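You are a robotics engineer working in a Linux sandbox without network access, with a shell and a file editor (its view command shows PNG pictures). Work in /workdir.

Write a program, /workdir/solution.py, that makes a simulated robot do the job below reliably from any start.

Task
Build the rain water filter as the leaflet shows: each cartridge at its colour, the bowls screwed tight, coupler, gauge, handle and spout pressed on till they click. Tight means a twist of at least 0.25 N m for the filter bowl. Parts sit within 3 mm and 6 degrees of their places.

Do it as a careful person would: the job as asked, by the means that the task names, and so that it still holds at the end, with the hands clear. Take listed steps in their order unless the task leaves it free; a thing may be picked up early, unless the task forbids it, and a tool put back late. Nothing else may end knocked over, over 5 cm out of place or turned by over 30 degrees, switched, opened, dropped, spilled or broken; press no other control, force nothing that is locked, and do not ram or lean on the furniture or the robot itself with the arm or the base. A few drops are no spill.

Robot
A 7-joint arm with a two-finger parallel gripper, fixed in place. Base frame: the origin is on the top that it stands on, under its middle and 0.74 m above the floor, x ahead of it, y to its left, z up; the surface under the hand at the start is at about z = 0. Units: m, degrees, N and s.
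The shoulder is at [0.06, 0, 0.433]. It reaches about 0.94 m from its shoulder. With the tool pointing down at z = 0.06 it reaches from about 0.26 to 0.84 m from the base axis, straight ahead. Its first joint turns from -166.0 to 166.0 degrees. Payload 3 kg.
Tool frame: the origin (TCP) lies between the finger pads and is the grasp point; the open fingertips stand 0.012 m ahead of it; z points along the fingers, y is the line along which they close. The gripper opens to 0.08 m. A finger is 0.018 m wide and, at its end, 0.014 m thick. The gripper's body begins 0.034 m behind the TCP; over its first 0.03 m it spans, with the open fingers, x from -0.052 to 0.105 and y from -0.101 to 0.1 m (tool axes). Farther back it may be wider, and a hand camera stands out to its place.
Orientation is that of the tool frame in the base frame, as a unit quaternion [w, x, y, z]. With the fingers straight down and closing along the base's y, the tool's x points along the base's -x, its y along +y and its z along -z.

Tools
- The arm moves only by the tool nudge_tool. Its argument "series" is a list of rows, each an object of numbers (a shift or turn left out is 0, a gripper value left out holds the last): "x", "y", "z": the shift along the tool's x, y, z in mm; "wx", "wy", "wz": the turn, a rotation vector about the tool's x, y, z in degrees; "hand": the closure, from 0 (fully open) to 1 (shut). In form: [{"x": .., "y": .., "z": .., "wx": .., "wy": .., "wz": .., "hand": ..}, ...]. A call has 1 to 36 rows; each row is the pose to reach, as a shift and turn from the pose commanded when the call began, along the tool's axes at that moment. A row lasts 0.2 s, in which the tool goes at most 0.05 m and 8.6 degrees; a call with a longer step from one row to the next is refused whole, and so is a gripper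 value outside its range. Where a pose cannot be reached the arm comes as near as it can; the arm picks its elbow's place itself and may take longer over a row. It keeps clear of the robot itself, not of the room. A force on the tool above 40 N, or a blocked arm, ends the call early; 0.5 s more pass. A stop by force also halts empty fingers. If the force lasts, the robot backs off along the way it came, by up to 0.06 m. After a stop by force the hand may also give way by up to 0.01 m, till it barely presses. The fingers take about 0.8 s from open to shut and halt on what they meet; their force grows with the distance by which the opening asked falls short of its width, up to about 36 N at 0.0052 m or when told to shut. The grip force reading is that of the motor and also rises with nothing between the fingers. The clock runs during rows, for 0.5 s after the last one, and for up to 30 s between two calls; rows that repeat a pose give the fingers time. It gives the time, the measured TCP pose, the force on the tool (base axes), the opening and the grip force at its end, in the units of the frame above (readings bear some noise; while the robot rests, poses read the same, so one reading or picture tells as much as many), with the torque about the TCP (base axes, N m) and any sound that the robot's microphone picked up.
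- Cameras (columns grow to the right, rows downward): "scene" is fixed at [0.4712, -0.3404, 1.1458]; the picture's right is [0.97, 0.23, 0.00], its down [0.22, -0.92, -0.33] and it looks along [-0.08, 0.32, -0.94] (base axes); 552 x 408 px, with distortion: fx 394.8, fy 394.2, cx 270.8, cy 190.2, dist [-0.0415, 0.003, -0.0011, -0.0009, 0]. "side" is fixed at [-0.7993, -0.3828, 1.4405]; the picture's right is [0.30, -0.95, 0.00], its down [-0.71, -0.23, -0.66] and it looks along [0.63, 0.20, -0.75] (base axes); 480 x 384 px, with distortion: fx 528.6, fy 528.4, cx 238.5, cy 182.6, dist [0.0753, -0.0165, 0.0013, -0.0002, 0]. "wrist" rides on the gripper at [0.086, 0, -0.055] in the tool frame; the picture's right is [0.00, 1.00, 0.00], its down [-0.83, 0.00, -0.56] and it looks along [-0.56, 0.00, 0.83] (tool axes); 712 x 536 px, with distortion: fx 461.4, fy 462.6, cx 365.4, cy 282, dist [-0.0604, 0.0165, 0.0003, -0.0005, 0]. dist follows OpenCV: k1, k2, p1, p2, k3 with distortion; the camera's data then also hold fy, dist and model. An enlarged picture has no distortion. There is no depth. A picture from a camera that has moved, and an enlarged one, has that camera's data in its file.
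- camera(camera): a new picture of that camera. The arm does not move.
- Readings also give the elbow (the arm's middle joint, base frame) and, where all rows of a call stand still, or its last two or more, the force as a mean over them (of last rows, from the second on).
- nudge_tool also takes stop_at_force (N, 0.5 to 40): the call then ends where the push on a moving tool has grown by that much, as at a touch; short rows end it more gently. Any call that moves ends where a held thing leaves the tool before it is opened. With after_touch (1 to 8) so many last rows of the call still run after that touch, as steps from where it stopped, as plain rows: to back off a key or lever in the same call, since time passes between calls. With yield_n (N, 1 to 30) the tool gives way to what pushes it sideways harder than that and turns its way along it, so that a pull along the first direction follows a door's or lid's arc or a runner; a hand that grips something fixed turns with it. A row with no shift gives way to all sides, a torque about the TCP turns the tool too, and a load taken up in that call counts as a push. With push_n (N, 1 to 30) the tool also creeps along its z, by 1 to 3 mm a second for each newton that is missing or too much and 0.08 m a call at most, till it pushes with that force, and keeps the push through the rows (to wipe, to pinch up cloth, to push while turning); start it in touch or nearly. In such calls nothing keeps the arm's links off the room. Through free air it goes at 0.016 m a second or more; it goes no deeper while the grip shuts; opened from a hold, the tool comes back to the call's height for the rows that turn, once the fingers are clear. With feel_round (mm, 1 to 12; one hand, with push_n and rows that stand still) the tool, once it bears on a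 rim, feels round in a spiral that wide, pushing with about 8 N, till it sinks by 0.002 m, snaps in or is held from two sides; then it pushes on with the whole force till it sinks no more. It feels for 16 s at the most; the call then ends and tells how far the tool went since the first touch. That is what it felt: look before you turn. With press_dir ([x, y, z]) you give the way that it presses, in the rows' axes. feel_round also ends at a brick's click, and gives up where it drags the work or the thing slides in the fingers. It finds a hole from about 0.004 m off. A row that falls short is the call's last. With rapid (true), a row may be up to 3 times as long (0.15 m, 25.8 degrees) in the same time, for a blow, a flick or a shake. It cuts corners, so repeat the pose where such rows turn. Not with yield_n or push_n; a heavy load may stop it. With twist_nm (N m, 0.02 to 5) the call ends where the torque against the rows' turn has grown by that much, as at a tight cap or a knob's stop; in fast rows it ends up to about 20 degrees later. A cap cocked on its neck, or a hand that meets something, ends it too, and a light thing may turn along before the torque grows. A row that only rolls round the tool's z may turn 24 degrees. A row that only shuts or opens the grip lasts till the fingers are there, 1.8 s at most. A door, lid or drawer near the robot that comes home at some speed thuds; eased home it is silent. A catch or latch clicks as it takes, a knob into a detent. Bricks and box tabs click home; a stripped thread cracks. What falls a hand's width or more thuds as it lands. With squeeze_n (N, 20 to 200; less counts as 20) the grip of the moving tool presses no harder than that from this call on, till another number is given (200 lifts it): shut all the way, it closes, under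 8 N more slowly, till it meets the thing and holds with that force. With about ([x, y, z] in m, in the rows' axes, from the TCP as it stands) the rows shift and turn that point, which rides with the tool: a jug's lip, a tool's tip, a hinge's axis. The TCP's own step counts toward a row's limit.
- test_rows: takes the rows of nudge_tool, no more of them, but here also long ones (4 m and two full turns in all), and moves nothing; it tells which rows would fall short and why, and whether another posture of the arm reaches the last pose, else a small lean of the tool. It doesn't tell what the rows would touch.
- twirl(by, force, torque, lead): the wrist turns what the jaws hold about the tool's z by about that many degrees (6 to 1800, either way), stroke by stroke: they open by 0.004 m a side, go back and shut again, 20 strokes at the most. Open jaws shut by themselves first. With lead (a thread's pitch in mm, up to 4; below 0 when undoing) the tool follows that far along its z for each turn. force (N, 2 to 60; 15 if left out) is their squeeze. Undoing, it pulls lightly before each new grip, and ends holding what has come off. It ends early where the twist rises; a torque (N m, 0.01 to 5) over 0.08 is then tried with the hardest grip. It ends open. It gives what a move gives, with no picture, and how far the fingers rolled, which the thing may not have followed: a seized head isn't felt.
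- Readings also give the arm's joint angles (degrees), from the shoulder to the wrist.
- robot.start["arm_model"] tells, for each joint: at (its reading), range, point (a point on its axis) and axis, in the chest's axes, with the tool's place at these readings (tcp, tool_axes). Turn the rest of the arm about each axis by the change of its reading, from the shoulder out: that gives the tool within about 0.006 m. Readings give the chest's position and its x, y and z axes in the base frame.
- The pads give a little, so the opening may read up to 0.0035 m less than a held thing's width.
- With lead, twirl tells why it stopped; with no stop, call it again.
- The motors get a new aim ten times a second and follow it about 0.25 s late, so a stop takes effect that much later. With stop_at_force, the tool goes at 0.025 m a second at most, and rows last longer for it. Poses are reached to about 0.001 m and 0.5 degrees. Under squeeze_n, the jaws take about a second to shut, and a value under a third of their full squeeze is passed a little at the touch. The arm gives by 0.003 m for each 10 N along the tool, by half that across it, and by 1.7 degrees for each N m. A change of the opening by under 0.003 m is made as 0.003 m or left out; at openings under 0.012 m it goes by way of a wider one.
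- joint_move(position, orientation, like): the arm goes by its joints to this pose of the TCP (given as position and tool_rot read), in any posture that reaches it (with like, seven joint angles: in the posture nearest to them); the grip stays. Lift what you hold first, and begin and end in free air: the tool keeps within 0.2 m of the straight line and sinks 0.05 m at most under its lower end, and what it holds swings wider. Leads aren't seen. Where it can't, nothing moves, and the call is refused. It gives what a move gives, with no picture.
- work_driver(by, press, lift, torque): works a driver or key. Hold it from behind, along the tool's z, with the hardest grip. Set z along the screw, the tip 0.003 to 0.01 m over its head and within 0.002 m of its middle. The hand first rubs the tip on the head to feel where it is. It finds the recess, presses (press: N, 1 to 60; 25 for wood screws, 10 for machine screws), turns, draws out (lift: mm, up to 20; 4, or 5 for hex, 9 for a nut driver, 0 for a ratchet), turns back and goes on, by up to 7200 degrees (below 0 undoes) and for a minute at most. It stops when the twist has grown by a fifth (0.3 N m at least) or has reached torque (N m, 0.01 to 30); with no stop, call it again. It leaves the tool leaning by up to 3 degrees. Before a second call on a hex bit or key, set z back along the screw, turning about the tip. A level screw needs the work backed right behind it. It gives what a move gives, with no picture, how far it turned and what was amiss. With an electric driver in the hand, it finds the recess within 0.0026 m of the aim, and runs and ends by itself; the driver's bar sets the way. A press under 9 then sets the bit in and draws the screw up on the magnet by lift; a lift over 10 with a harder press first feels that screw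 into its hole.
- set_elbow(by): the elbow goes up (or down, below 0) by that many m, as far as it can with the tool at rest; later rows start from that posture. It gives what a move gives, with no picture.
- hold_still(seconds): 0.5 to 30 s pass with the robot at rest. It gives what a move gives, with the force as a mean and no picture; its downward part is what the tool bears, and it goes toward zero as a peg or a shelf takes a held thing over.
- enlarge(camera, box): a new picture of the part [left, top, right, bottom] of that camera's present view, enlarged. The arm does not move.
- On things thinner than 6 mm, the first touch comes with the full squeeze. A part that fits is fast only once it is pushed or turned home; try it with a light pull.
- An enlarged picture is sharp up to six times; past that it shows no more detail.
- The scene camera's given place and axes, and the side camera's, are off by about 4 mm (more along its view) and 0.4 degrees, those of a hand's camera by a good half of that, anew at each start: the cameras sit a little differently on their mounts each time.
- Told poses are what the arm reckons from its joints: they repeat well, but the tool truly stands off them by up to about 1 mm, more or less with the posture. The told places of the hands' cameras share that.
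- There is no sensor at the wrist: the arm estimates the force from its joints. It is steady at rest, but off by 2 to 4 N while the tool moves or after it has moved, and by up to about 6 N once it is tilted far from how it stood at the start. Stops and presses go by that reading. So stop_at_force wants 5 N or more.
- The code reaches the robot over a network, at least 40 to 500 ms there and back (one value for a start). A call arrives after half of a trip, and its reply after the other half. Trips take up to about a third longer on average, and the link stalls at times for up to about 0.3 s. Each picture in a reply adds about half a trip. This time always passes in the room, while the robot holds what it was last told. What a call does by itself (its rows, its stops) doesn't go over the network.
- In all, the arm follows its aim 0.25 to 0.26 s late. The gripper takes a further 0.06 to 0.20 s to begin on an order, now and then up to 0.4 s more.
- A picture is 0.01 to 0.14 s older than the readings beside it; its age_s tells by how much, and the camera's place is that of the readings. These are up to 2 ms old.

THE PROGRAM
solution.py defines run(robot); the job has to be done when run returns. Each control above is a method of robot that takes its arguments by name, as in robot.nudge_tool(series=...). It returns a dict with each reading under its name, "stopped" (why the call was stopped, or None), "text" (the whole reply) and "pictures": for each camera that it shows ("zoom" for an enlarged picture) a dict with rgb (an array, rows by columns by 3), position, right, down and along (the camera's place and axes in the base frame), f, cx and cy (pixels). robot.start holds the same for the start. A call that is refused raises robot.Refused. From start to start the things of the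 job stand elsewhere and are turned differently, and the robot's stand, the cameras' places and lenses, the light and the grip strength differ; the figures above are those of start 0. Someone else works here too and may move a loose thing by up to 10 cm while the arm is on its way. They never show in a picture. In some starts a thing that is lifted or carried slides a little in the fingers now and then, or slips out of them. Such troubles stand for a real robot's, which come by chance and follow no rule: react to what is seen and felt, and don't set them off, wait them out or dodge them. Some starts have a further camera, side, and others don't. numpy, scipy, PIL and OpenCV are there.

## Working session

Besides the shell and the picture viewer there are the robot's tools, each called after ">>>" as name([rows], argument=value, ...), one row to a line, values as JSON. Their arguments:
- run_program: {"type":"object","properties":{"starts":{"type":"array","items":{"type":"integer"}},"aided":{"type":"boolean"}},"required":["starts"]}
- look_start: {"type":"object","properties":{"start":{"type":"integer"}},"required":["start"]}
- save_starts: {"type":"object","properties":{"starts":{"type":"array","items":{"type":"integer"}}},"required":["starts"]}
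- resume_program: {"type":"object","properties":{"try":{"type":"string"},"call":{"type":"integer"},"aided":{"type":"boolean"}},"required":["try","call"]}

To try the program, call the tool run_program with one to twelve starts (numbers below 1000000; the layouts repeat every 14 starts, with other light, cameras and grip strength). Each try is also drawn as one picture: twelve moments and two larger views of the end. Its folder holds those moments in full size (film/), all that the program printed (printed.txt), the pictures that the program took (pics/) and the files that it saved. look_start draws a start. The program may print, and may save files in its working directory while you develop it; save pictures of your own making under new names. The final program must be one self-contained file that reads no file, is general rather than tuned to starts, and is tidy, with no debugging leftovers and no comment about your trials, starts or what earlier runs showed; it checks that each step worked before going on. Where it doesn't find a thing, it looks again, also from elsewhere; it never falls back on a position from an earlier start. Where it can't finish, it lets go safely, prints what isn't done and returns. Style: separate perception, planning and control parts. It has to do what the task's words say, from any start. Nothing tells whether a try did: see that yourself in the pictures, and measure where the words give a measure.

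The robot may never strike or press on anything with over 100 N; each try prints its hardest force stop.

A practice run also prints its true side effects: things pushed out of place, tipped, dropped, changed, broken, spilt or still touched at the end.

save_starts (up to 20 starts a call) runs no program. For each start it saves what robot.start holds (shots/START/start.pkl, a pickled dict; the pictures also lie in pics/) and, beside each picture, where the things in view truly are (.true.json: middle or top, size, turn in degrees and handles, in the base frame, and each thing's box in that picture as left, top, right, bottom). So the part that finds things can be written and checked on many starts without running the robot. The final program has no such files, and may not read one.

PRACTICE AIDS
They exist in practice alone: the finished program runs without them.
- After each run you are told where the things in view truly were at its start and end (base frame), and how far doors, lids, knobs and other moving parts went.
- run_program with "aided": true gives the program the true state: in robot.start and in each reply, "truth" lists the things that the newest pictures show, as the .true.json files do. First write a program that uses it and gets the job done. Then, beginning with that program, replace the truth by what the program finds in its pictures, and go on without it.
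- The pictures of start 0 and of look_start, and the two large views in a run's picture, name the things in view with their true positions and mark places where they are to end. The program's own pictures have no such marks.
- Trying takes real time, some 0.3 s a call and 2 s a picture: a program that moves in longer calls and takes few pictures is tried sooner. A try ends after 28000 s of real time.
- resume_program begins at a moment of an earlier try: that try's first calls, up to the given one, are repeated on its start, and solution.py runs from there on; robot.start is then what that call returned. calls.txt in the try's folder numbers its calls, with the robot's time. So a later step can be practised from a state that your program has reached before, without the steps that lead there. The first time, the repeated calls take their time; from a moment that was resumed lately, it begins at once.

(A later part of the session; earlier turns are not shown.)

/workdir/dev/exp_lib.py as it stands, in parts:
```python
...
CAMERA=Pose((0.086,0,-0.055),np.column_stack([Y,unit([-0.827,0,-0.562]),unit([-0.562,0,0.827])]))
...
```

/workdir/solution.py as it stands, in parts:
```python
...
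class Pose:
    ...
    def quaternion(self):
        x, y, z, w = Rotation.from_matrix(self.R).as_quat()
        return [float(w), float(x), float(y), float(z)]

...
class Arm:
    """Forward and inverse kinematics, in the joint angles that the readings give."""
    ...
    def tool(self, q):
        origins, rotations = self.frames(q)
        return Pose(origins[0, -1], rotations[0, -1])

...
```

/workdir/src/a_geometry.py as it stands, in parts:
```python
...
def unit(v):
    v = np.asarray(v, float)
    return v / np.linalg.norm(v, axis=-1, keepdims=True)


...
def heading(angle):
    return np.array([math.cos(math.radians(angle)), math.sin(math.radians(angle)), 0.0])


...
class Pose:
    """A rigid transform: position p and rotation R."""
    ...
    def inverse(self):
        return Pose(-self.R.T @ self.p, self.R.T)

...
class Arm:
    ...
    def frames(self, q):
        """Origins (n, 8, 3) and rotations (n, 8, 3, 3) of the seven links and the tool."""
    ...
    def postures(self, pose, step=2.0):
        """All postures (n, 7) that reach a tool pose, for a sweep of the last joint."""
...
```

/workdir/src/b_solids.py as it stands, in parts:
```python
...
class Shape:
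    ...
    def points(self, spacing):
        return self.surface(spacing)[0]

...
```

```bash
cd /workdir; cat src/e_fit.py src/f_find.py dev/lib.py; cat dev/mk.sh
```

```text
class Fit:
    """A fitted pose, the share of its edges that the pictures bear out, and its covariance."""

    def __init__(self, pose, support, covariance=None):
        self.pose, self.support, self.covariance = pose, support, covariance


class EdgeFitter:
    """Moves a shape till its edges lie on those of some views.

    The spread is the doubt of the first guess: three shifts along, and three turns about,
    the axes of a frame (by default the base's axes at the shape's origin). Zero holds one fast.
    """

    FAINT = 0.02  # edge strength that counts half

    def __init__(self, views, shape, guess, spread, frame=None, screens=()):
        self.views, self.shape, self.guess, self.screens = views, shape, guess, screens
        self.frame = frame or Pose(guess.p)
        self.spread = np.array(spread, float) * np.repeat([1, np.pi / 180], 3)
        self.free = self.spread > 0

    def pose_at(self, offset):
        rotation = Rotation.from_rotvec(self.frame.R @ offset[3:]).as_matrix()
        return self.guess.turned(rotation, self.frame.p).shifted(self.frame.R @ offset[:3])

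    def _edges(self, view, pose):
        """Edge points in space, their pixels, and their normals in the picture."""
        points, tangents = view.visible_edges(self.shape, pose, self.screens)
        points, tangents = pose(points), tangents @ pose.R.T
        pixels = view.project(points)
        along = view.project(points + 1e-4 * tangents) - pixels
        keep = np.linalg.norm(along, axis=1) > 0.15e-4 / view.pixel_size(pose.p)
        return points[keep], pixels[keep], unit(along[keep])[:, ::-1] * [1, -1]

    def search(self, tries=1500):
        """The offset, within the spread, at which the most edges are met: a shrinking random search."""
        random = np.random.default_rng(0)
        best, width = np.zeros(6), 1.6 * self.spread
        for blur in (0.0012, 0.0008, 0.0005):
            pose = self.pose_at(best)
            steps = np.vstack([np.zeros(6), random.uniform(-1.3, 1.3, (tries, 6)) * width])
            turns = Rotation.from_rotvec(steps[:, 3:] @ self.frame.R.T).as_matrix()
            pivot = self.frame(best[:3])
            score = np.zeros(len(steps))
            for view in self.views:
                points, _, normals = self._edges(view, pose)
                if len(points) < 8:
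                    continue
                some = random.permutation(len(points))[:250]
                moved = (np.einsum("hij,nj->hni", turns, points[some] - pivot) + pivot
                         + (steps[:, :3] @ self.frame.R.T)[:, None])
                strength = view.edge_strength(view.project(moved), normals[some], blur / view.pixel_size(pose.p))
                score += (strength / (strength + self.FAINT)).mean(1) / len(self.views)
            score -= 0.006 * (((best + steps)[:, self.free] / self.spread[self.free]) ** 2).sum(1)
            best, width = best + steps[score.argmax()], width * 0.33
        return best

    def _measure(self, view, offset, window):
        """Jacobian, distance to the nearest edge and its strength, for each edge point (metres)."""
        pose = self.pose_at(offset)
        points, pixels, normals = self._edges(view, pose)
        if len(points) == 0:
            return np.zeros((0, 6)), np.zeros(0), np.zeros(0), window
        scale = view.pixel_size(pose(self.shape.centre))
        sigma = max(window / scale, 0.8)
        reach = int(2.5 * sigma) + 2
        profile = view.edge_profiles(pixels, normals, reach)
        middle = profile[:, 1:-1]
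        peak = (middle >= profile[:, :-2]) & (middle > profile[:, 2:])
        merit = peak * middle / (middle + 3 * self.FAINT) * np.exp(-0.5 * (np.arange(1 - reach, reach) / sigma) ** 2)
        rows, pick = np.arange(len(points)), merit.argmax(1) + 1
        before, top, after = (profile[rows, pick + k] for k in (-1, 0, 1))
        miss = pick - reach + np.clip(0.5 * (after - before) / np.maximum(2 * top - before - after, 1e-6), -0.5, 0.5)
        slope = np.column_stack([((view.project(points + 1e-4 * way) - pixels) * normals).sum(1) / 1e-4
                                 for way in np.eye(3)])
        jacobian = np.hstack([slope @ self.frame.R, np.cross(points - self.frame(offset[:3]), slope) @ self.frame.R])
        strength = (merit.max(1) > 0) * top ** 2 / (top ** 2 + self.FAINT ** 2)
        return jacobian * scale, miss * scale, strength, sigma * scale

    def refine(self, offset, windows=(0.0008, 0.0005, 0.0003, 0.0002)):
        offset = np.array(offset, float)
        prior = np.diag(1 / self.spread[self.free] ** 2)
        support, information = 0.0, prior
        for window in windows:
            measured = [self._measure(view, offset, window) for view in self.views]
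            count = sum(len(miss) for _, miss, _, _ in measured)
            if count < 12:
                return Fit(self.pose_at(offset), 0.0)
            step = np.zeros(self.free.sum())
            for _ in range(4):
                information, pull, support = prior.copy(), -prior @ offset[self.free], 0.0
                for jacobian, miss, strength, sigma in measured:
                    jacobian = jacobian[:, self.free]
                    trust = strength * np.exp(-0.5 * ((miss - jacobian @ step) / sigma) ** 2)
                    support += trust.sum() / count
                    weight = trust * min(1.0, 60 / max(len(miss), 1)) / (0.6 * sigma) ** 2
                    information += jacobian.T @ (jacobian * weight[:, None])
                    pull += jacobian.T @ (miss * weight)
                step = np.linalg.solve(information, pull)
            offset[self.free] += step
        covariance = np.zeros((6, 6))
        covariance[np.ix_(self.free, self.free)] = np.linalg.inv(information)
        return Fit(self.pose_at(offset), support, covariance)

    def run(self, tries=1500):
        """The better of a fit from the guess and one from a search about it."""
        fits = [self.refine(np.zeros(6))] + ([self.refine(self.search(tries))] if tries else [])
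        return max(fits, key=lambda fit: fit.support)


class Cover:
    """What the known things take up of a view: how high they stand, and in which paints."""

    def __init__(self, view, things, table=None):
        self.view = view
        self.top = np.full(view.rgb.shape[:2], -1.0, np.float32)
        self.paints = np.zeros((len(View.TINTS),) + self.top.shape, np.uint8)
        if table is not None:
            on_table = np.zeros(self.top.shape, np.uint8)
            self._fill(on_table, table, 1, 0)
            self.paints[:, on_table == 0] = 1
        hulls = [(paint, thing.pose(points)) for thing in things for paint, points in thing.kind.shape.hulls]
        for paint, points in sorted(hulls, key=lambda hull: hull[1][:, 2].max()):
            self._fill(self.top, points, points[:, 2].max(), 0.001)
            for alike in {PLAIN: (PLAIN, GLASS), GLASS: (PLAIN, GLASS, BLUE), BLUE: (PLAIN, GLASS, BLUE),
                          GREEN: (PLAIN, GREEN)}.get(paint, (paint,)):
                self._fill(self.paints[alike], points, 1, 0.003)
        for shape, pose in view.hand:
            for _, points in shape.hulls:
                self._fill(self.top, pose(points), 9.0, 0.003)

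    def _fill(self, image, points, value, skin):
        points = points[(points - self.view.pose.p) @ self.view.pose.axis > 0.02]
        if len(points) > 2:
            hull = cv2.convexHull(np.round(self.view.project(points)).astype(np.int32))
            cv2.fillConvexPoly(image, hull, float(value))
            cv2.polylines(image, [hull], True, float(value), 1 + int(2 * skin / self.view.pixel_size(points.mean(0))))

    def evidence(self, points, paints):
        """How well points show their paints, and whether the view can tell."""
        row, column, inside = self.view.cells(points)
        telling = inside & (points[..., 2] > self.top[row, column] - 0.004) & (self.paints[paints, row, column] == 0)
        return self.view.paints[paints, row, column] / np.float32(255), telling


class PaintSearch:
    """Looks for things of a kind: poses at which its paints fill its outline and end there."""

    def __init__(self, kind, covers):
        self.kind, self.covers = kind, covers
        self.random = np.random.default_rng(0)
        points, normals, paints = kind.shape.surface(kind.shape.size / 24)
        rank = self.random.random(len(points)) * np.bincount(paints)[paints] ** 0.6
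        some = np.argsort(rank)[:220]
        self.points, self.normals, self.paints = points[some], normals[some], paints[some]
        self.halo = min(0.003 + 0.05 * kind.shape.size, 0.012)

    def scores(self, R, p):
        """A score up to 1 for each pose, and how many views' worth of evidence it rests on."""
        points = np.einsum("hij,nj->hni", R, self.points) + p[:, None]
        normals = np.einsum("hij,nj->hni", R, self.normals)
        sums = np.zeros((4, len(p)))
        for cover in self.covers:
            near = np.flatnonzero(cover.view.contains(cover.view.project(points[:, :8])).any(1))
            sight = unit(cover.view.pose.p - points[near])
            facing = (normals[near] * sight).sum(-1)
            area = np.maximum(facing, 0)
            shown, telling = cover.evidence(points[near], self.paints)
            weight = telling * area / (area.sum(1, keepdims=True) + 1e-6)
            sums[:2, near] += [(weight * shown).sum(1), weight.sum(1)]
            outward = normals[near] - facing[..., None] * sight
            rim = np.abs(facing) < 0.4
            shown, telling = cover.evidence(points[near] + self.halo * outward, self.kind.paint)
            weight = telling * rim / (rim.sum(1, keepdims=True) + 1e-6)
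            sums[2:, near] += [(weight * shown).sum(1), weight.sum(1)]
        return (sums[0] - 0.8 * sums[2] * (sums[1] + 0.1) / (sums[3] + 0.1)) / (sums[1] + 0.15), sums[1]

    def score(self, pose):
        return tuple(float(value[0]) for value in self.scores(pose.R[None], pose.p[None]))

    def proposals(self, rests, level, allowed, count):
        """Resting poses that put some point of the thing on an unexplained pixel of its paint."""
        own = self.points[self.paints == self.kind.paint]
        found = [(np.zeros((0, 3, 3)), np.zeros((0, 3)))]
        for cover in self.covers:
            free = (cover.view.paints[self.kind.paint] > 150) & (cover.paints[self.kind.paint] == 0) & (cover.top < 1)
            free = cv2.morphologyEx(free.astype(np.uint8), cv2.MORPH_OPEN, np.ones((2, 2), np.uint8))
            pixels = np.argwhere(free)[:, ::-1].astype(float)
            pixels = pixels[allowed(cover.view.at_height(pixels, self.kind.shape.size / 4), self.kind.shape.size)]
            if len(pixels) == 0:
                continue
            pixels = self.random.choice(pixels, min(count // len(self.covers), 3 * len(pixels)))
            rest = self.random.integers(len(rests), size=len(pixels))
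            yaws = Rotation.from_rotvec(np.outer(self.random.uniform(0, 2 * np.pi, len(pixels)), Z)).as_matrix()
            R = yaws @ np.array([pose.R for pose in rests])[rest]
            foot = np.array([pose.p[2] for pose in rests])[rest]
            arm = np.einsum("hij,hj->hi", R, self.random.choice(own, len(pixels)))
            p = cover.view.at_height(pixels, foot + arm[:, 2]) - arm
            p = cover.view.at_height(pixels, level(p + R @ self.kind.shape.centre) + foot + arm[:, 2]) - arm
            keep = allowed(p + R @ self.kind.shape.centre, 0.0)
            found.append((R[keep], p[keep]))
        return joined(found)

    def polish(self, pose, reach=0.3):
        """Slides and turns a pose on its top to the best score near it."""
        best, width = -1.0, reach
        for _ in range(5):
            moves = np.vstack([np.zeros(4), self.random.normal(size=(40, 4)) * width])
            moves *= [self.kind.shape.size / 2, self.kind.shape.size / 2, 0.006 * (pose.p[2] > 0.012), 1.0]
            turns = Rotation.from_rotvec(np.outer(moves[:, 3], Z)).as_matrix()
            centre = pose(self.kind.shape.centre)
            R, p = turns @ pose.R, centre + turns @ (pose.p - centre) + moves[:, :3]
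            scores = self.scores(R, p)[0]
            best, pose, width = scores.max(), Pose(p[scores.argmax()], R[scores.argmax()]), 0.55 * width
        return best, pose

    def run(self, allowed, level=lambda points: 0.0, rests=None, count=2400, keep=10):
        """Distinct (score, pose) pairs, the best first."""
        R, p = self.proposals(rests or self.kind.rests, level, allowed, count)
        if len(p) == 0:
            return []
        scores, centres = self.scores(R, p)[0], p + R @ self.kind.shape.centre
        found = []
        while len(found) < keep and scores.max() > 0.1:
            best = scores.argmax()
            found.append(self.polish(Pose(p[best], R[best])))
            near = np.linalg.norm(centres - centres[best], axis=1) < self.kind.shape.size
            alike = (R[:, :, 2] @ R[best][:, 2] > 0.85) & (self.kind.round | (R[:, :, 0] @ R[best][:, 0] > 0.7))
            scores[near] -= 0.1
            scores[near & alike] = -1.0
        return sorted(found, key=lambda pair: -pair[0])


import pickle,glob,time,json,sys
for _f in sorted(glob.glob('/workdir/src/*.py'))+['/workdir/dev/ortho.py']: exec(compile(open(_f).read(),_f,'exec'))
np.set_printoptions(suppress=True,linewidth=200,precision=4)
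def undistorted(p):
    if 'dist' not in p or not np.any(p['dist']): return p
    K=np.array([[p['f'],0,p['cx']],[0,p.get('fy',p['f']),p['cy']],[0,0,1]]); q=dict(p); q['rgb']=cv2.undistort(p['rgb'],K,np.array(p['dist'],float)); q.pop('dist'); return q
def truth_of(i):
    T={}
    for f in glob.glob(f'/workdir/shots/{i}/pics/*.true.json'):
        for t in json.load(open(f))['things']: T[(t['name'],tuple(t['centre']))]=t
    return list(T.values())
PAL=np.array([(200,200,200),(255,220,150),(255,60,0),(0,200,0),(0,0,255),(0,220,255),(60,140,200),(30,40,70)],float)
def paint_pic(v): return (np.einsum('khw,kc->hwc',v.paints/255.,PAL)).astype(np.uint8)
#!/bin/bash
# builds an experiment: library + stdin
cd /workdir; cat src/[a-e]_*.py dev/exp_lib.py - > solution.py
```

```bash
cd /workdir; cat dev/ortho.py dev/exp_lib.py; cat solution.py | tail -40; cat shots/0/pics/000_scene.true.json | head -80; python3 -c "
import pickle
s=pickle.load(open('shots/0/start.pkl','rb')); print(s.keys()); print({k:(v.keys()) for k,v in s['pictures'].items()})
"
```

```text
def ortho(view,pose,ext,res,grid=10):
    """picture of the plane z=0 of pose; ext=(x0,x1,y0,y1) mm; x right, y up"""
    xs=np.arange(ext[0],ext[1],res); ys=np.arange(ext[3],ext[2],-res)
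    gx,gy=np.meshgrid(xs,ys); P=pose(np.stack([gx,gy,0*gx],-1).reshape(-1,3)/1000)
    uv=view.project(P).reshape(gx.shape+(2,)).astype(np.float32)
    im=cv2.remap(view.rgb,uv[...,0],uv[...,1],cv2.INTER_LINEAR)[:,:,::-1].astype(np.uint8).copy()
    ov=im.copy()
    for x in range(int(np.ceil(ext[0]/grid))*grid,int(ext[1]),grid):
        u=int(round((x-ext[0])/res)); cv2.line(ov,(u,0),(u,len(ys)),(0,255,255),1); cv2.putText(im,str(x),(u+1,len(ys)-3),0,0.35,(0,255,255),1); cv2.putText(ov,str(x),(u+1,len(ys)-3),0,0.35,(0,255,255),1)
    for y in range(int(np.ceil(ext[2]/grid))*grid,int(ext[3]),grid):
        v=int(round((ext[3]-y)/res)); cv2.line(ov,(0,v),(len(xs),v),(0,255,255),1); cv2.putText(im,str(y),(1,v-2),0,0.35,(0,255,255),1); cv2.putText(ov,str(y),(1,v-2),0,0.35,(0,255,255),1)
    return cv2.addWeighted(im,0.7,ov,0.3,0)
def side(view,xy,ext,res,grid=5):
    p=np.array([xy[0],xy[1],0.]); n=view.pose.p-p; n[2]=0; n=unit(n)
    return ortho(view,Pose(p,np.column_stack([np.cross(Z,n),Z,n])),ext,res,grid)
def mont(I,cols,out='/tmp/m.png'):
    rows=[I[i:i+cols] for i in range(0,len(I),cols)]
    H=[max(i.shape[0] for i in r) for r in rows]; W=max(sum(i.shape[1]+3 for i in r) for r in rows)
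    M=np.zeros((sum(H)+3*len(H),W,3),np.uint8); y=0
    for r,h in zip(rows,H):
        x=0
        for i in r: M[y:y+i.shape[0],x:x+i.shape[1]]=i; x+=i.shape[1]+3
        y+=h+3
    cv2.imwrite(out,M)
def overlay(view,items,scale=1,flip=True,occ=()):
    im=cv2.resize(view.rgb[:,:,::-1].astype(np.uint8),None,fx=scale,fy=scale,interpolation=cv2.INTER_CUBIC if scale>1 else cv2.INTER_AREA)
    for sh,pose in items:
        E=view.visible_edges(sh,pose,occ)
        if len(E[0])==0: continue
        for u in view.project(pose(E[0])):
            cv2.circle(im,(int(round(((u[0]+.5)*scale-.5)*16)),int(round(((u[1]+.5)*scale-.5)*16))),12,(0,255,0),-1,cv2.LINE_AA,4)
    return im[::-1,::-1].copy() if flip else im
import pickle
DOWN=np.diag([-1.,1,-1])
def down(p,yaw): return Pose(p,turn(Z,yaw)@DOWN)   # yaw 0: closing along base y, camera toward -x
class D:
    def __init__(s,robot):
        s.robot=Spy(robot); s.log=[]; s.r=robot.start
        st=robot.start
        s.arm=Arm({'arm_model':{'point':[[.06,0,0]],'range':[[-164,164],[-99,99],[-164,164],[6,174],[-164,164],[-33,179],[-209,119]]},'chest position':[0,0,.433]})
        s.mount=Pose([-0.0018,-0.00024,-0.00088],Rotation.from_rotvec([.051,-.122,-.054],degrees=True).as_matrix())
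    @property
    def pose(s): return Pose.of_reading(s.r)
    def say(s,tag):
        r=s.r; ex={k:v for k,v in r.items() if k not in('text','time_s','position','tool_rot','ft_force','torque','finger_gap','grip_force','joint angles','elbow','chest position','chest axes','pictures','truth',"joints allow a turn about the tool's z of") and v is not None}
        print(tag,r['position'],'F',r['ft_force'],'T',r['torque'][2],'gap',r['finger_gap'],r['grip_force'],ex or '')
    def go(s,P):
        Q=s.arm.postures(P); c=np.abs(Q[:,2])+np.abs(Q[:,4])+5*np.maximum(0,8-s.arm.margin(Q))
        s.goq(Q[c.argmin()])
    def goq(s,q,depth=0):
        P=s.arm.tool(q)
        try: s.r=s.robot.joint_move(position=P.p.tolist(),orientation=P.quaternion(),like=list(map(float,q)))
        except s.robot.Refused as e:
            q0=np.array(s.r['joint angles']); path=s.arm.frames(np.linspace(q0,q,20))[0][:,-1]
            print('refused',e,q0,np.round(q,1),'z',np.round(path[:,2].min(),3),path[0,2].round(3),path[-1,2].round(3))
            if depth>2: raise
            s.goq((q0+q)/2,depth+1); s.goq(q,depth+1)
    def to(s,P,step=0.04,**kw):
        d,a=s.pose.gap_to(P); n=max(1,int(np.ceil(max(d/step,a/8)))); rel=s.pose.inverse()@P; rows=[]
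        for i in range(1,n+1):
            p=rel.p*1000*i/n; w=rotation_vector(rel.R)*i/n
            rows.append(dict(zip(('x','y','z','wx','wy','wz'),map(float,[*p,*w]))))
        s.r=s.robot.nudge_tool(series=rows,**kw)
    def dz(s,mm,n=1,**kw): s.r=s.robot.nudge_tool(series=[{'z':mm*(i+1)/n} for i in range(n)],**kw)
    def gap(s,mm,**kw): s.r=s.robot.nudge_tool(series=[{'hand':1-mm/80}],**kw)
    def zoom(s,name,box=(150,230,580,536)):
        r=s.robot.enlarge(camera='wrist',box=list(box)) if box else s.robot.camera(camera='wrist')
        s.tr=(r.get('truth') or {}); s.tr=s.tr.get('things') if isinstance(s.tr,dict) else s.tr; p=list(r['pictures'].values())[0]; s.log.append((name,p,s.r)); v=View(p,s.mount); v.screens=[(fingers(s.r['finger_gap']),s.pose)]; return v
    def save(s): pickle.dump(s.log,open('log.pkl','wb')); pickle.dump(s.robot.calls,open('calls.pkl','wb'))
M=Pose([0.3786,0.0744,0],turn(Z,45))
B=(60,130,660,536)
def truth(d,name,near):
    t=[x for x in d.tr if x['name'].endswith(name)] if getattr(d,'tr',None) else []
    if t:
        x=min(t,key=lambda x:np.linalg.norm(np.subtract(x['centre'][:2],near[:2]))); print('   TRUE',x['centre'],x['size'],x['yaw'],x['tilt'],x['foot_top_z'])
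def short(d,tag):
    r=d.r; print(tag,'z',r['position'][2],'F',r['ft_force'],'gap',r['finger_gap'],(r['stopped'] or '')[:50],{k:v for k,v in r.items() if k not in KNOWN and not k.startswith('stopped')} or '')
def ramp(d,tag,mm=1.0,n=20,limit=30):
    for k in range(n):
        d.r=d.robot.nudge_tool(series=[{'z':mm},{'z':mm},{'z':mm}]); short(d,tag)
        if d.r['ft_force'][2]>limit or d.r['stopped']: break
def pick(d,tag,p,yaw,open_,shut=0,**kw):
    d.gap(open_); d.go(down(np.array([p[0],p[1],max(p[2]+.1,.2)]),yaw)); d.to(down(np.add(p,[0,0,.03]),yaw)); d.to(down(p,yaw),stop_at_force=8); short(d,tag+' at')
    d.gap(shut,**kw); short(d,' shut'); d.zoom(tag+'_shut',B); d.dz(-30,3); d.dz(-120,4); d.zoom(tag+'_up',B); short(d,' up')
def over(d,tag,p,yaw,h):
    d.go(down(np.array([p[0],p[1],max(p[2]+h+.05,.2)]),yaw)); d.to(down(np.add(p,[0,0,h]),yaw),step=.02); d.to(down(np.add(p,[0,0,h]),yaw)); d.zoom(tag+'_over',B)
def leave(d,tag,g):
    d.zoom(tag+'_in',B); d.gap(g); d.dz(-60,2); d.zoom(tag+'_done',B); d.dz(-80,2)
KNOWN=('text','time_s','position','tool_rot','ft_force','torque','finger_gap','grip_force','joint angles','elbow','chest position','chest axes','pictures','truth',"joints allow a turn about the tool's z of",'mean force','stops so far')
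class Spy:
    def __init__(s,robot): s.robot=robot; s.Refused=robot.Refused; s.calls=[]
    def __getattr__(s,name):
        def f(**kw):
            r=getattr(s.robot,name)(**kw); s.calls.append((name,kw,{k:v for k,v in r.items() if k not in('pictures','truth')}))
            if r.get('heard'): print('  HEARD',r['heard'],r.get('position'),r.get('ft_force'))
            return r
        return f
CAMERA=Pose((0.086,0,-0.055),np.column_stack([Y,unit([-0.827,0,-0.562]),unit([-0.562,0,0.827])]))
def survey_pose(b,r=.54,z=.68,lean=-4):
    out=heading(b); along=-Z*math.cos(math.radians(lean))+out*math.sin(math.radians(lean)); dn=unit(-out-along*(along@-out))
    return Pose(np.array([.06,0,z])+r*out,np.column_stack([np.cross(dn,along),dn,along]))@CAMERA.inverse()
    def save(s): pickle.dump(s.log,open('log.pkl','wb')); pickle.dump(s.robot.calls,open('calls.pkl','wb'))
M=Pose([0.3786,0.0744,0],turn(Z,45))
B=(60,130,660,536)
def truth(d,name,near):
    t=[x for x in d.tr if x['name'].endswith(name)] if getattr(d,'tr',None) else []
    if t:
        x=min(t,key=lambda x:np.linalg.norm(np.subtract(x['centre'][:2],near[:2]))); print('   TRUE',x['centre'],x['size'],x['yaw'],x['tilt'],x['foot_top_z'])
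def short(d,tag):
    r=d.r; print(tag,'z',r['position'][2],'F',r['ft_force'],'gap',r['finger_gap'],(r['stopped'] or '')[:50],{k:v for k,v in r.items() if k not in KNOWN and not k.startswith('stopped')} or '')
def ramp(d,tag,mm=1.0,n=20,limit=30):
    for k in range(n):
        d.r=d.robot.nudge_tool(series=[{'z':mm},{'z':mm},{'z':mm}]); short(d,tag)
        if d.r['ft_force'][2]>limit or d.r['stopped']: break
def pick(d,tag,p,yaw,open_,shut=0,**kw):
    d.gap(open_); d.go(down(np.array([p[0],p[1],max(p[2]+.1,.2)]),yaw)); d.to(down(np.add(p,[0,0,.03]),yaw)); d.to(down(p,yaw),stop_at_force=8); short(d,tag+' at')
    d.gap(shut,**kw); short(d,' shut'); d.zoom(tag+'_shut',B); d.dz(-30,3); d.dz(-120,4); d.zoom(tag+'_up',B); short(d,' up')
def over(d,tag,p,yaw,h):
    d.go(down(np.array([p[0],p[1],max(p[2]+h+.05,.2)]),yaw)); d.to(down(np.add(p,[0,0,h]),yaw),step=.02); d.to(down(np.add(p,[0,0,h]),yaw)); d.zoom(tag+'_over',B)
def leave(d,tag,g):
    d.zoom(tag+'_in',B); d.gap(g); d.dz(-60,2); d.zoom(tag+'_done',B); d.dz(-80,2)
KNOWN=('text','time_s','position','tool_rot','ft_force','torque','finger_gap','grip_force','joint angles','elbow','chest position','chest axes','pictures','truth',"joints allow a turn about the tool's z of",'mean force','stops so far')
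class Spy:
    def __init__(s,robot): s.robot=robot; s.Refused=robot.Refused; s.calls=[]
    def __getattr__(s,name):
        def f(**kw):
            r=getattr(s.robot,name)(**kw); s.calls.append((name,kw,{k:v for k,v in r.items() if k not in('pictures','truth')}))
            if r.get('heard'): print('  HEARD',r['heard'],r.get('position'),r.get('ft_force'))
            return r
        return f
CAMERA=Pose((0.086,0,-0.055),np.column_stack([Y,unit([-0.827,0,-0.562]),unit([-0.562,0,0.827])]))
def survey_pose(b,r=.54,z=.68,lean=-4):
    out=heading(b); along=-Z*math.cos(math.radians(lean))+out*math.sin(math.radians(lean)); dn=unit(-out-along*(along@-out))
    return Pose(np.array([.06,0,z])+r*out,np.column_stack([np.cross(dn,along),dn,along]))@CAMERA.inverse()
def run(robot):
    d=D(robot); d.to(d.pose.shifted([0,0,.12])); T={}
    try:
        for b in (-100,-60,-20,20,60,100):
            d.go(survey_pose(b)); d.zoom('b%d'%b,None); T[b]=d.tr
    except robot.Refused: print('REFUSED')
    d.save(); pickle.dump(T,open('truth.pkl','wb')); print(d.r['joint angles'])
{"time_s": 0.0, "things": [{"name": "bowl seal", "centre": [0.58, 0.041, 0.018], "size": [0.06, 0.06, 0.004], "yaw": -145.0, "tilt": 0, "foot_top_z": [0.016, 0.021], "box": [324, 193, 344, 213]}, {"name": "mesh cartridge", "centre": [0.751, 0.2, 0.045], "size": [0.038, 0.038, 0.09], "yaw": -179.0, "tilt": 0, "foot_top_z": [0.0, 0.09], "box": [389, 152, 412, 175]}, {"name": "cartridge plug", "centre": [0.172, 0.025, 0.014], "size": [0.035, 0.035, 0.028], "yaw": -131.0, "tilt": 0, "foot_top_z": [0.0, 0.028], "box": [196, 173, 207, 185]}, {"name": "bowl seal", "centre": [0.502, -0.013, 0.018], "size": [0.06, 0.06, 0.004], "yaw": -145.0, "tilt": 0, "foot_top_z": [0.016, 0.021], "box": [295, 205, 315, 224]}, {"name":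 "sediment cartridge", "centre": [0.682, 0.086, 0.045], "size": [0.038, 0.038, 0.09], "yaw": -41.0, "tilt": 0, "foot_top_z": [0.0, 0.09], "box": [362, 182, 382, 204]}, {"name": "cartridge plug", "centre": [0.335, -0.185, 0.014], "size": [0.035, 0.035, 0.028], "yaw": -76.0, "tilt": 0, "foot_top_z": [0.0, 0.028], "box": [230, 252, 241, 264]}, {"name": "bowl seal", "centre": [0.424, -0.068, 0.018], "size": [0.06, 0.06, 0.004], "yaw": -145.0, "tilt": 0, "foot_top_z": [0.016, 0.021], "box": [265, 215, 285, 236]}, {"name": "carbon cartridge", "centre": [0.525, 0.295, 0.045], "size": [0.038, 0.038, 0.09], "yaw": -40.0, "tilt": 0, "foot_top_z": [0.0, 0.09], "box": [324, 109, 341, 133]}, {"name": "cartridge plug", "centre": [0.15, -0.37, 0.014], "size": [0.035, 0.035, 0.028], "yaw": -161.0, "tilt": 0, "foot_top_z": [0.0, 0.028], "box": [147, 300, 160, 314]}, {"name": "inlet strainer", "centre": [0.091, -0.385, 0.014], "size": [0.02, 0.02, 0.028], "yaw": -139.0, "tilt": 0, "foot_top_z": [0.0, 0.028], "box": [128, 304, 136, 311]}, {"name": "filter bowl", "centre": [0.616, 0.222, 0.065], "size": [0.058, 0.058, 0.13], "yaw": -173.0, "tilt": 0, "foot_top_z": [0.0, 0.13], "box": [346, 127, 374, 163]}, {"name": "filter bowl", "centre": [0.732, 0.352, 0.029], "size": [0.058, 0.058, 0.13], "yaw": -59.0, "tilt": 90, "foot_top_z": [0.0, 0.058], "box": [382, 99, 415, 143]}, {"name": "filter bowl", "centre": [0.881, 0.241, 0.029], "size": [0.058, 0.058, 0.13], "yaw": -100.0, "tilt": 90, "foot_top_z": [0.0, 0.058], "box": [427, 140, 457, 185]}, {"name": "hose coupler", "centre": [0.221, -0.177, 0.062], "size": [0.032, 0.032, 0.073], "yaw": -131.0, "tilt": 0, "foot_top_z": [0.025, 0.098], "box": [188, 237, 203, 251]}, {"name": "pressure gauge", "centre": [0.133, -0.183, 0.028], "size": [0.04, 0.04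, 0.038], "yaw": -131.0, "tilt": 0, "foot_top_z": [0.009, 0.047], "box": [158, 231, 173, 246]}, {"name": "tap handle", "centre": [0.093, -0.23, 0.041], "size": [0.046, 0.016, 0.032], "yaw": -131.0, "tilt": 0, "foot_top_z": [0.025, 0.057], "box": [138, 245, 155, 257]}]}dict_keys(['stopped', 'text', 'time_s', 'position', 'tool_rot', 'ft_force', 'torque', 'finger_gap', 'grip_force', 'joint angles', 'elbow', 'chest position', 'chest axes', 'pictures', 'arm_model'])
{'scene': dict_keys(['position', 'right', 'down', 'along', 'f', 'cx', 'cy', 'fy', 'dist', 'model', 'age_s', 'rgb']), 'wrist': dict_keys(['position', 'right', 'down', 'along', 'f', 'cx', 'cy', 'fy', 'dist', 'model', 'age_s', 'rgb']), 'side': dict_keys(['position', 'right', 'down', 'along', 'f', 'cx', 'cy', 'fy', 'dist', 'model', 'age_s', 'rgb'])}
```

View /workdir/start0/pics/000_scene.png

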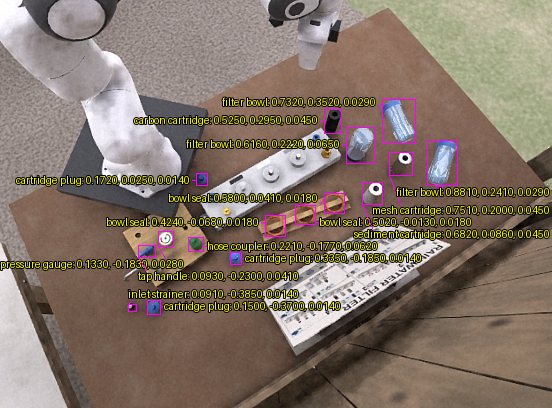

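```bash
cd /workdir; cat > /tmp/t1.py <<'E'
exec(open('/workdir/dev/lib.py').read())
st=pickle.load(open('shots/0/start.pkl','rb')); arm=Arm(st)
def survey_pose(b,r=.54,z=.68,lean=-4):
    out=heading(b); along=-Z*math.cos(math.radians(lean))+out*math.sin(math.radians(lean)); dn=unit(-out-along*(along@-out))
    return Pose(np.array([.06,0,z])+r*out,np.column_stack([np.cross(dn,along),dn,along]))@CAMERA.inverse()
for r,z,l in ((.54,.68,-4),(.5,.74,-1),(.45,.74,3),(.5,.78,-1)):
    P=survey_pose(0,r,z,l); Q=arm.postures(P); c=np.abs(Q[:,2])+np.abs(Q[:,4]); q=Q[c.argmin()]
    o,R=arm.frames(q); rr=[np.hypot(*(o[0,k]+R[0,k]@np.array(m)/1000)[:2])+rad/1000 for k,m,rad in ARM_BALLS]
    print(r,z,l,q.round(0),'tcp',P.p,'max r',max(rr),np.hypot(*P(HAND.points(.01))[:,:2].T).max())
    cam=P@CAMERA
    for v in (0,535):
        d=cam.R@np.array([0,(v-282)/462.6,1]); print('   ',(cam.p+d*(-cam.p[2]/d[2]))[0]-.06)
for i in range(14):
    s=pickle.load(open(f'shots/{i}/start.pkl','rb')); w=s['pictures']['wrist']; print(i,s['position'],s['joint angles'],w['rgb'].shape,round(w['f']),round(w['cx']),round(w['cy']),list(s['pictures']))
E
python3 /tmp/t1.py
```

```text
0.54 0.68 -4 [   2.  -29.   -2.  134.   -1.   44. -179.] tcp [0.553  0.     0.5906] max r 0.5032944691308279 0.6230799747113115
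    0.8919727308475025
    0.10387272855159896
0.5 0.74 -1 [   2.  -36.   -1.  133.   -1.   50. -179.] tcp [0.5177 0.     0.6483] max r 0.4593441934489735 0.5825816598144692
    0.93357225971721
    0.07834550516123534
0.45 0.74 3 [  -1.  -46.    1.  142.    1.   47. -181.] tcp [0.4742 0.     0.6456] max r 0.404729739983944 0.5318237464938984
    0.956051385433963
    0.09426542411747901
0.5 0.78 -1 [  -2.  -35.    1.  126.    1.   56. -181.] tcp [0.5177 0.     0.6883] max r 0.45934419344897365 0.5825816598144692
    0.9570085980803025
    0.055553370305085836
0 [0.4287, 0.3052, 0.3607] [36.5, -6.5, 3.1, 137.3, 0.5, 49.2, 39.3] (536, 712, 3) 461 365 282 ['scene', 'wrist', 'side']
1 [0.4773, 0.0275, 0.2929] [0.9, -8.7, 2.9, 151.8, 0.8, 36.8, 3.3] (536, 712, 3) 461 365 282 ['scene', 'wrist', 'side']
2 [0.284, 0.417, 0.3636] [58.4, -7.7, 3.4, 138.2, 0.6, 49.5, 61.3] (536, 712, 3) 461 365 282 ['scene', 'wrist', 'side']
3 [0.5199, 0.0248, 0.3685] [0.6, -10.3, 2.5, 140.1, 0.6, 50.1, 2.7] (536, 712, 3) 461 365 282 ['scene', 'wrist', 'side']
4 [0.4313, 0.2222, 0.3696] [28.8, -15.1, 2.1, 145.0, 0.7, 50.1, 30.4] (536, 712, 3) 461 365 282 ['scene', 'wrist', 'side']
5 [0.3838, 0.2964, 0.3493] [40.4, -12.0, 2.1, 145.2, 0.6, 46.8, 42.1] (536, 712, 3) 461 365 282 ['scene', 'wrist', 'side']
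6 [0.434, -0.2726, 0.2941] [-35.9, -1.9, -0.2, 143.6, 0.0, 38.3, -36.1] (536, 712, 3) 461 365 282 ['scene', 'wrist', 'side']
7 [0.5519, 0.0729, 0.283] [7.8, 4.6, 0.7, 137.4, -0.1, 38.1, 8.5] (536, 712, 3) 461 365 282 ['scene', 'wrist', 'side']
8 [0.4192, 0.3416, 0.2874] [43.3, 3.8, 0.3, 137.5, 0.1, 38.7, 43.7] (536, 712, 3) 461 365 282 ['scene', 'wrist', 'side']
9 [0.2357, 0.4285, 0.3465] [65.3, -7.7, 2.4, 141.1, 0.4, 46.7, 67.4] (536, 712, 3) 461 365 282 ['scene', 'wrist', 'side']
10 [0.4339, -0.2169, 0.3632] [12.4, -19.5, -42.1, 145.1, -16.8, 50.9, -17.3] (536, 712, 3) 461 365 282 ['scene', 'wrist', 'side']
11 [0.4345, -0.2157, 0.3433] [14.3, -17.4, -44.5, 146.4, -16.5, 47.4, -17.6] (536, 712, 3) 461 365 282 ['scene', 'wrist', 'side']
12 [0.4836, -0.0373, 0.2967] [10.0, -8.3, -15.4, 150.4, -3.6, 37.7, -2.4] (536, 712, 3) 461 365 282 ['scene', 'wrist', 'side']
13 [0.3581, 0.327, 0.2729] [46.4, -2.1, 1.3, 148.0, 0.1, 34.1, 47.6] (536, 712, 3) 461 365 282 ['scene', 'wrist', 'side']
```

```bash
cd /workdir; cat > dev/spy.py <<'E'
import pickle
class Spy:
    def __init__(s,robot): s.robot=robot; s.Refused=robot.Refused; s.calls=[]; s.start=robot.start
    def __getattr__(s,name):
        def f(**kw):
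            r=getattr(s.robot,name)(**kw); s.calls.append((name,kw,r)); return r
        return f
E
cat src/[a-e]_*.py dev/spy.py - > solution.py <<'E'
def survey_pose(b,r=.5,z=.76,lean=-1):
    out=heading(b); along=-Z*math.cos(math.radians(lean))+out*math.sin(math.radians(lean)); dn=unit(-out-along*(along@-out))
    return Pose(np.array([.06,0,z])+r*out,np.column_stack([np.cross(dn,along),dn,along]))@CAMERA.inverse()
def run(robot):
    robot=Spy(robot); arm=Arm(robot.start)
    try:
        r=robot.nudge_tool(series=[{'z':-40*(i+1)} for i in range(4)])
        bs=[-100,-60,-20,20,60,100]
        if r['position'][1]>0: bs=bs[::-1]
        for b in bs:
            P=survey_pose(b); Q=arm.postures(P); q=Q[(np.abs(Q[:,2])+np.abs(Q[:,4])).argmin()]
            def go(q,depth=0):
                nonlocal r
                P=arm.tool(q)
                try: r=robot.joint_move(position=P.p.tolist(),orientation=P.quaternion(),like=list(map(float,q)))
                except robot.Refused as e:
                    print('refused',b,depth)
                    if depth>1: raise
                    go((np.array(r['joint angles'])+q)/2,depth+1); go(q,depth+1)
            go(q); robot.enlarge(camera='wrist',box=[0,0,712,536])
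        robot.enlarge(camera='scene',box=[0,0,552,408])
    except Exception as e: print('FAILED',str(e)[:200])
    pickle.dump(robot.calls,open('calls.pkl','wb'))
E
```

```text
(no output)
```

>>> run_program(starts=[15], aided=true)

```text
start 15: the program ran to its end; ended at 19 s after 14 calls; force stops 0; side effects: none; picture: runs/019_start15/film.png
truly, at the start (base frame, m): bowl seal middle [0.349, 0.503, 0.018], turned -94.0 degrees; mesh cartridge middle [0.167, 0.605, 0.045], turned -71.0 degrees; cartridge plug middle [0.355, 0.248, 0.014], turned -13.0 degrees; bowl seal middle [0.342, 0.408, 0.018], turned -94.0 degrees; sediment cartridge middle [0.298, 0.592, 0.045], turned -62.0 degrees; cartridge plug middle [0.363, 0.091, 0.014], turned 152.0 degrees; bowl seal middle [0.334, 0.313, 0.018], turned -94.0 degrees; carbon cartridge middle [-0.02, 0.485, 0.045], turned -132.0 degrees; cartridge plug middle [0.402, 0.019, 0.014], turned 93.0 degrees; inlet strainer middle [0.361, -0.076, 0.014], turned -115.0 degrees; filter bowl middle [0.094, 0.733, 0.029], turned 69.0 degrees; filter bowl middle [0.246, 0.826, 0.029], turned -115.0 degrees; filter bowl middle [0.304, 0.687, 0.065], turned -68.0 degrees; hose coupler middle [0.296, -0.029, 0.062], turned -90.0 degrees; pressure gauge middle [0.234, -0.09, 0.028], turned -90.0 degrees; tap handle middle [0.234, -0.152, 0.041], turned -90.0 degrees
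truly, at the end (base frame, m): bowl seal middle [0.349, 0.503, 0.018], turned -94.0 degrees; mesh cartridge middle [0.167, 0.605, 0.045], turned -71.0 degrees; cartridge plug middle [0.355, 0.248, 0.014], turned -13.0 degrees; bowl seal middle [0.342, 0.408, 0.018], turned -94.0 degrees; sediment cartridge middle [0.298, 0.592, 0.045], turned -62.0 degrees; cartridge plug middle [0.363, 0.091, 0.014], turned 152.0 degrees; bowl seal middle [0.334, 0.313, 0.018], turned -94.0 degrees; carbon cartridge middle [-0.02, 0.485, 0.045], turned -132.0 degrees; cartridge plug middle [0.402, 0.019, 0.014], turned 93.0 degrees; inlet strainer middle [0.361, -0.076, 0.014], turned -115.0 degrees; filter bowl middle [0.094, 0.733, 0.029], turned 69.0 degrees; filter bowl middle [0.246, 0.826, 0.029], turned -115.0 degrees; filter bowl middle [0.304, 0.687, 0.065], turned -68.0 degrees; hose coupler middle [0.296, -0.029, 0.062], turned -90.0 degrees; pressure gauge middle [0.234, -0.09, 0.028], turned -90.0 degrees; tap handle middle [0.234, -0.152, 0.041], turned -90.0 degrees
```

```bash
cd /workdir; python3 - <<'E'
import pickle
C=pickle.load(open('runs/019_start15/calls.pkl','rb'))
for n,kw,r in C[-3:]:
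    print(n,list(r.keys()))
    for k,p in r.get('pictures',{}).items(): print(k,{a:(b.shape if a=='rgb' else b) for a,b in p.items()})
print(C[-2][2]['text'])
E
```

```text
joint_move ['stopped', 'text', 'time_s', 'position', 'tool_rot', 'ft_force', 'torque', 'finger_gap', 'grip_force', 'joint angles', 'elbow', 'chest position', 'chest axes', 'truth', 'pictures']
enlarge ['stopped', 'text', '0.95 times; it has an f, cx and cy of its own', 'truth', 'pictures']
zoom {'position': array([-0.0269, -0.4923,  0.7598]), 'right': array([-0.9844,  0.176 ,  0.003 ]), 'down': array([0.1761, 0.9843, 0.0159]), 'along': array([-2.000e-04,  1.620e-02, -9.999e-01]), 'f': 440.3, 'cx': 365.0, 'cy': 281.4, 'age_s': 0.05, 'rgb': (539, 712, 3)}
enlarge ['stopped', 'text', '0.98 times; it has an f, cx and cy of its own', 'truth', 'pictures']
zoom {'position': array([-0.1402,  0.5267,  1.1486]), 'right': array([-0.3661, -0.9306,  0.    ]), 'down': array([-0.866 ,  0.3406, -0.3662]), 'along': array([ 0.3407, -0.134 , -0.9306]), 'f': 491.7, 'cx': 270.0, 'cy': 190.8, 'age_s': 0.063, 'rgb': (411, 552, 3)}
0.95 times; it has an f, cx and cy of its own
```

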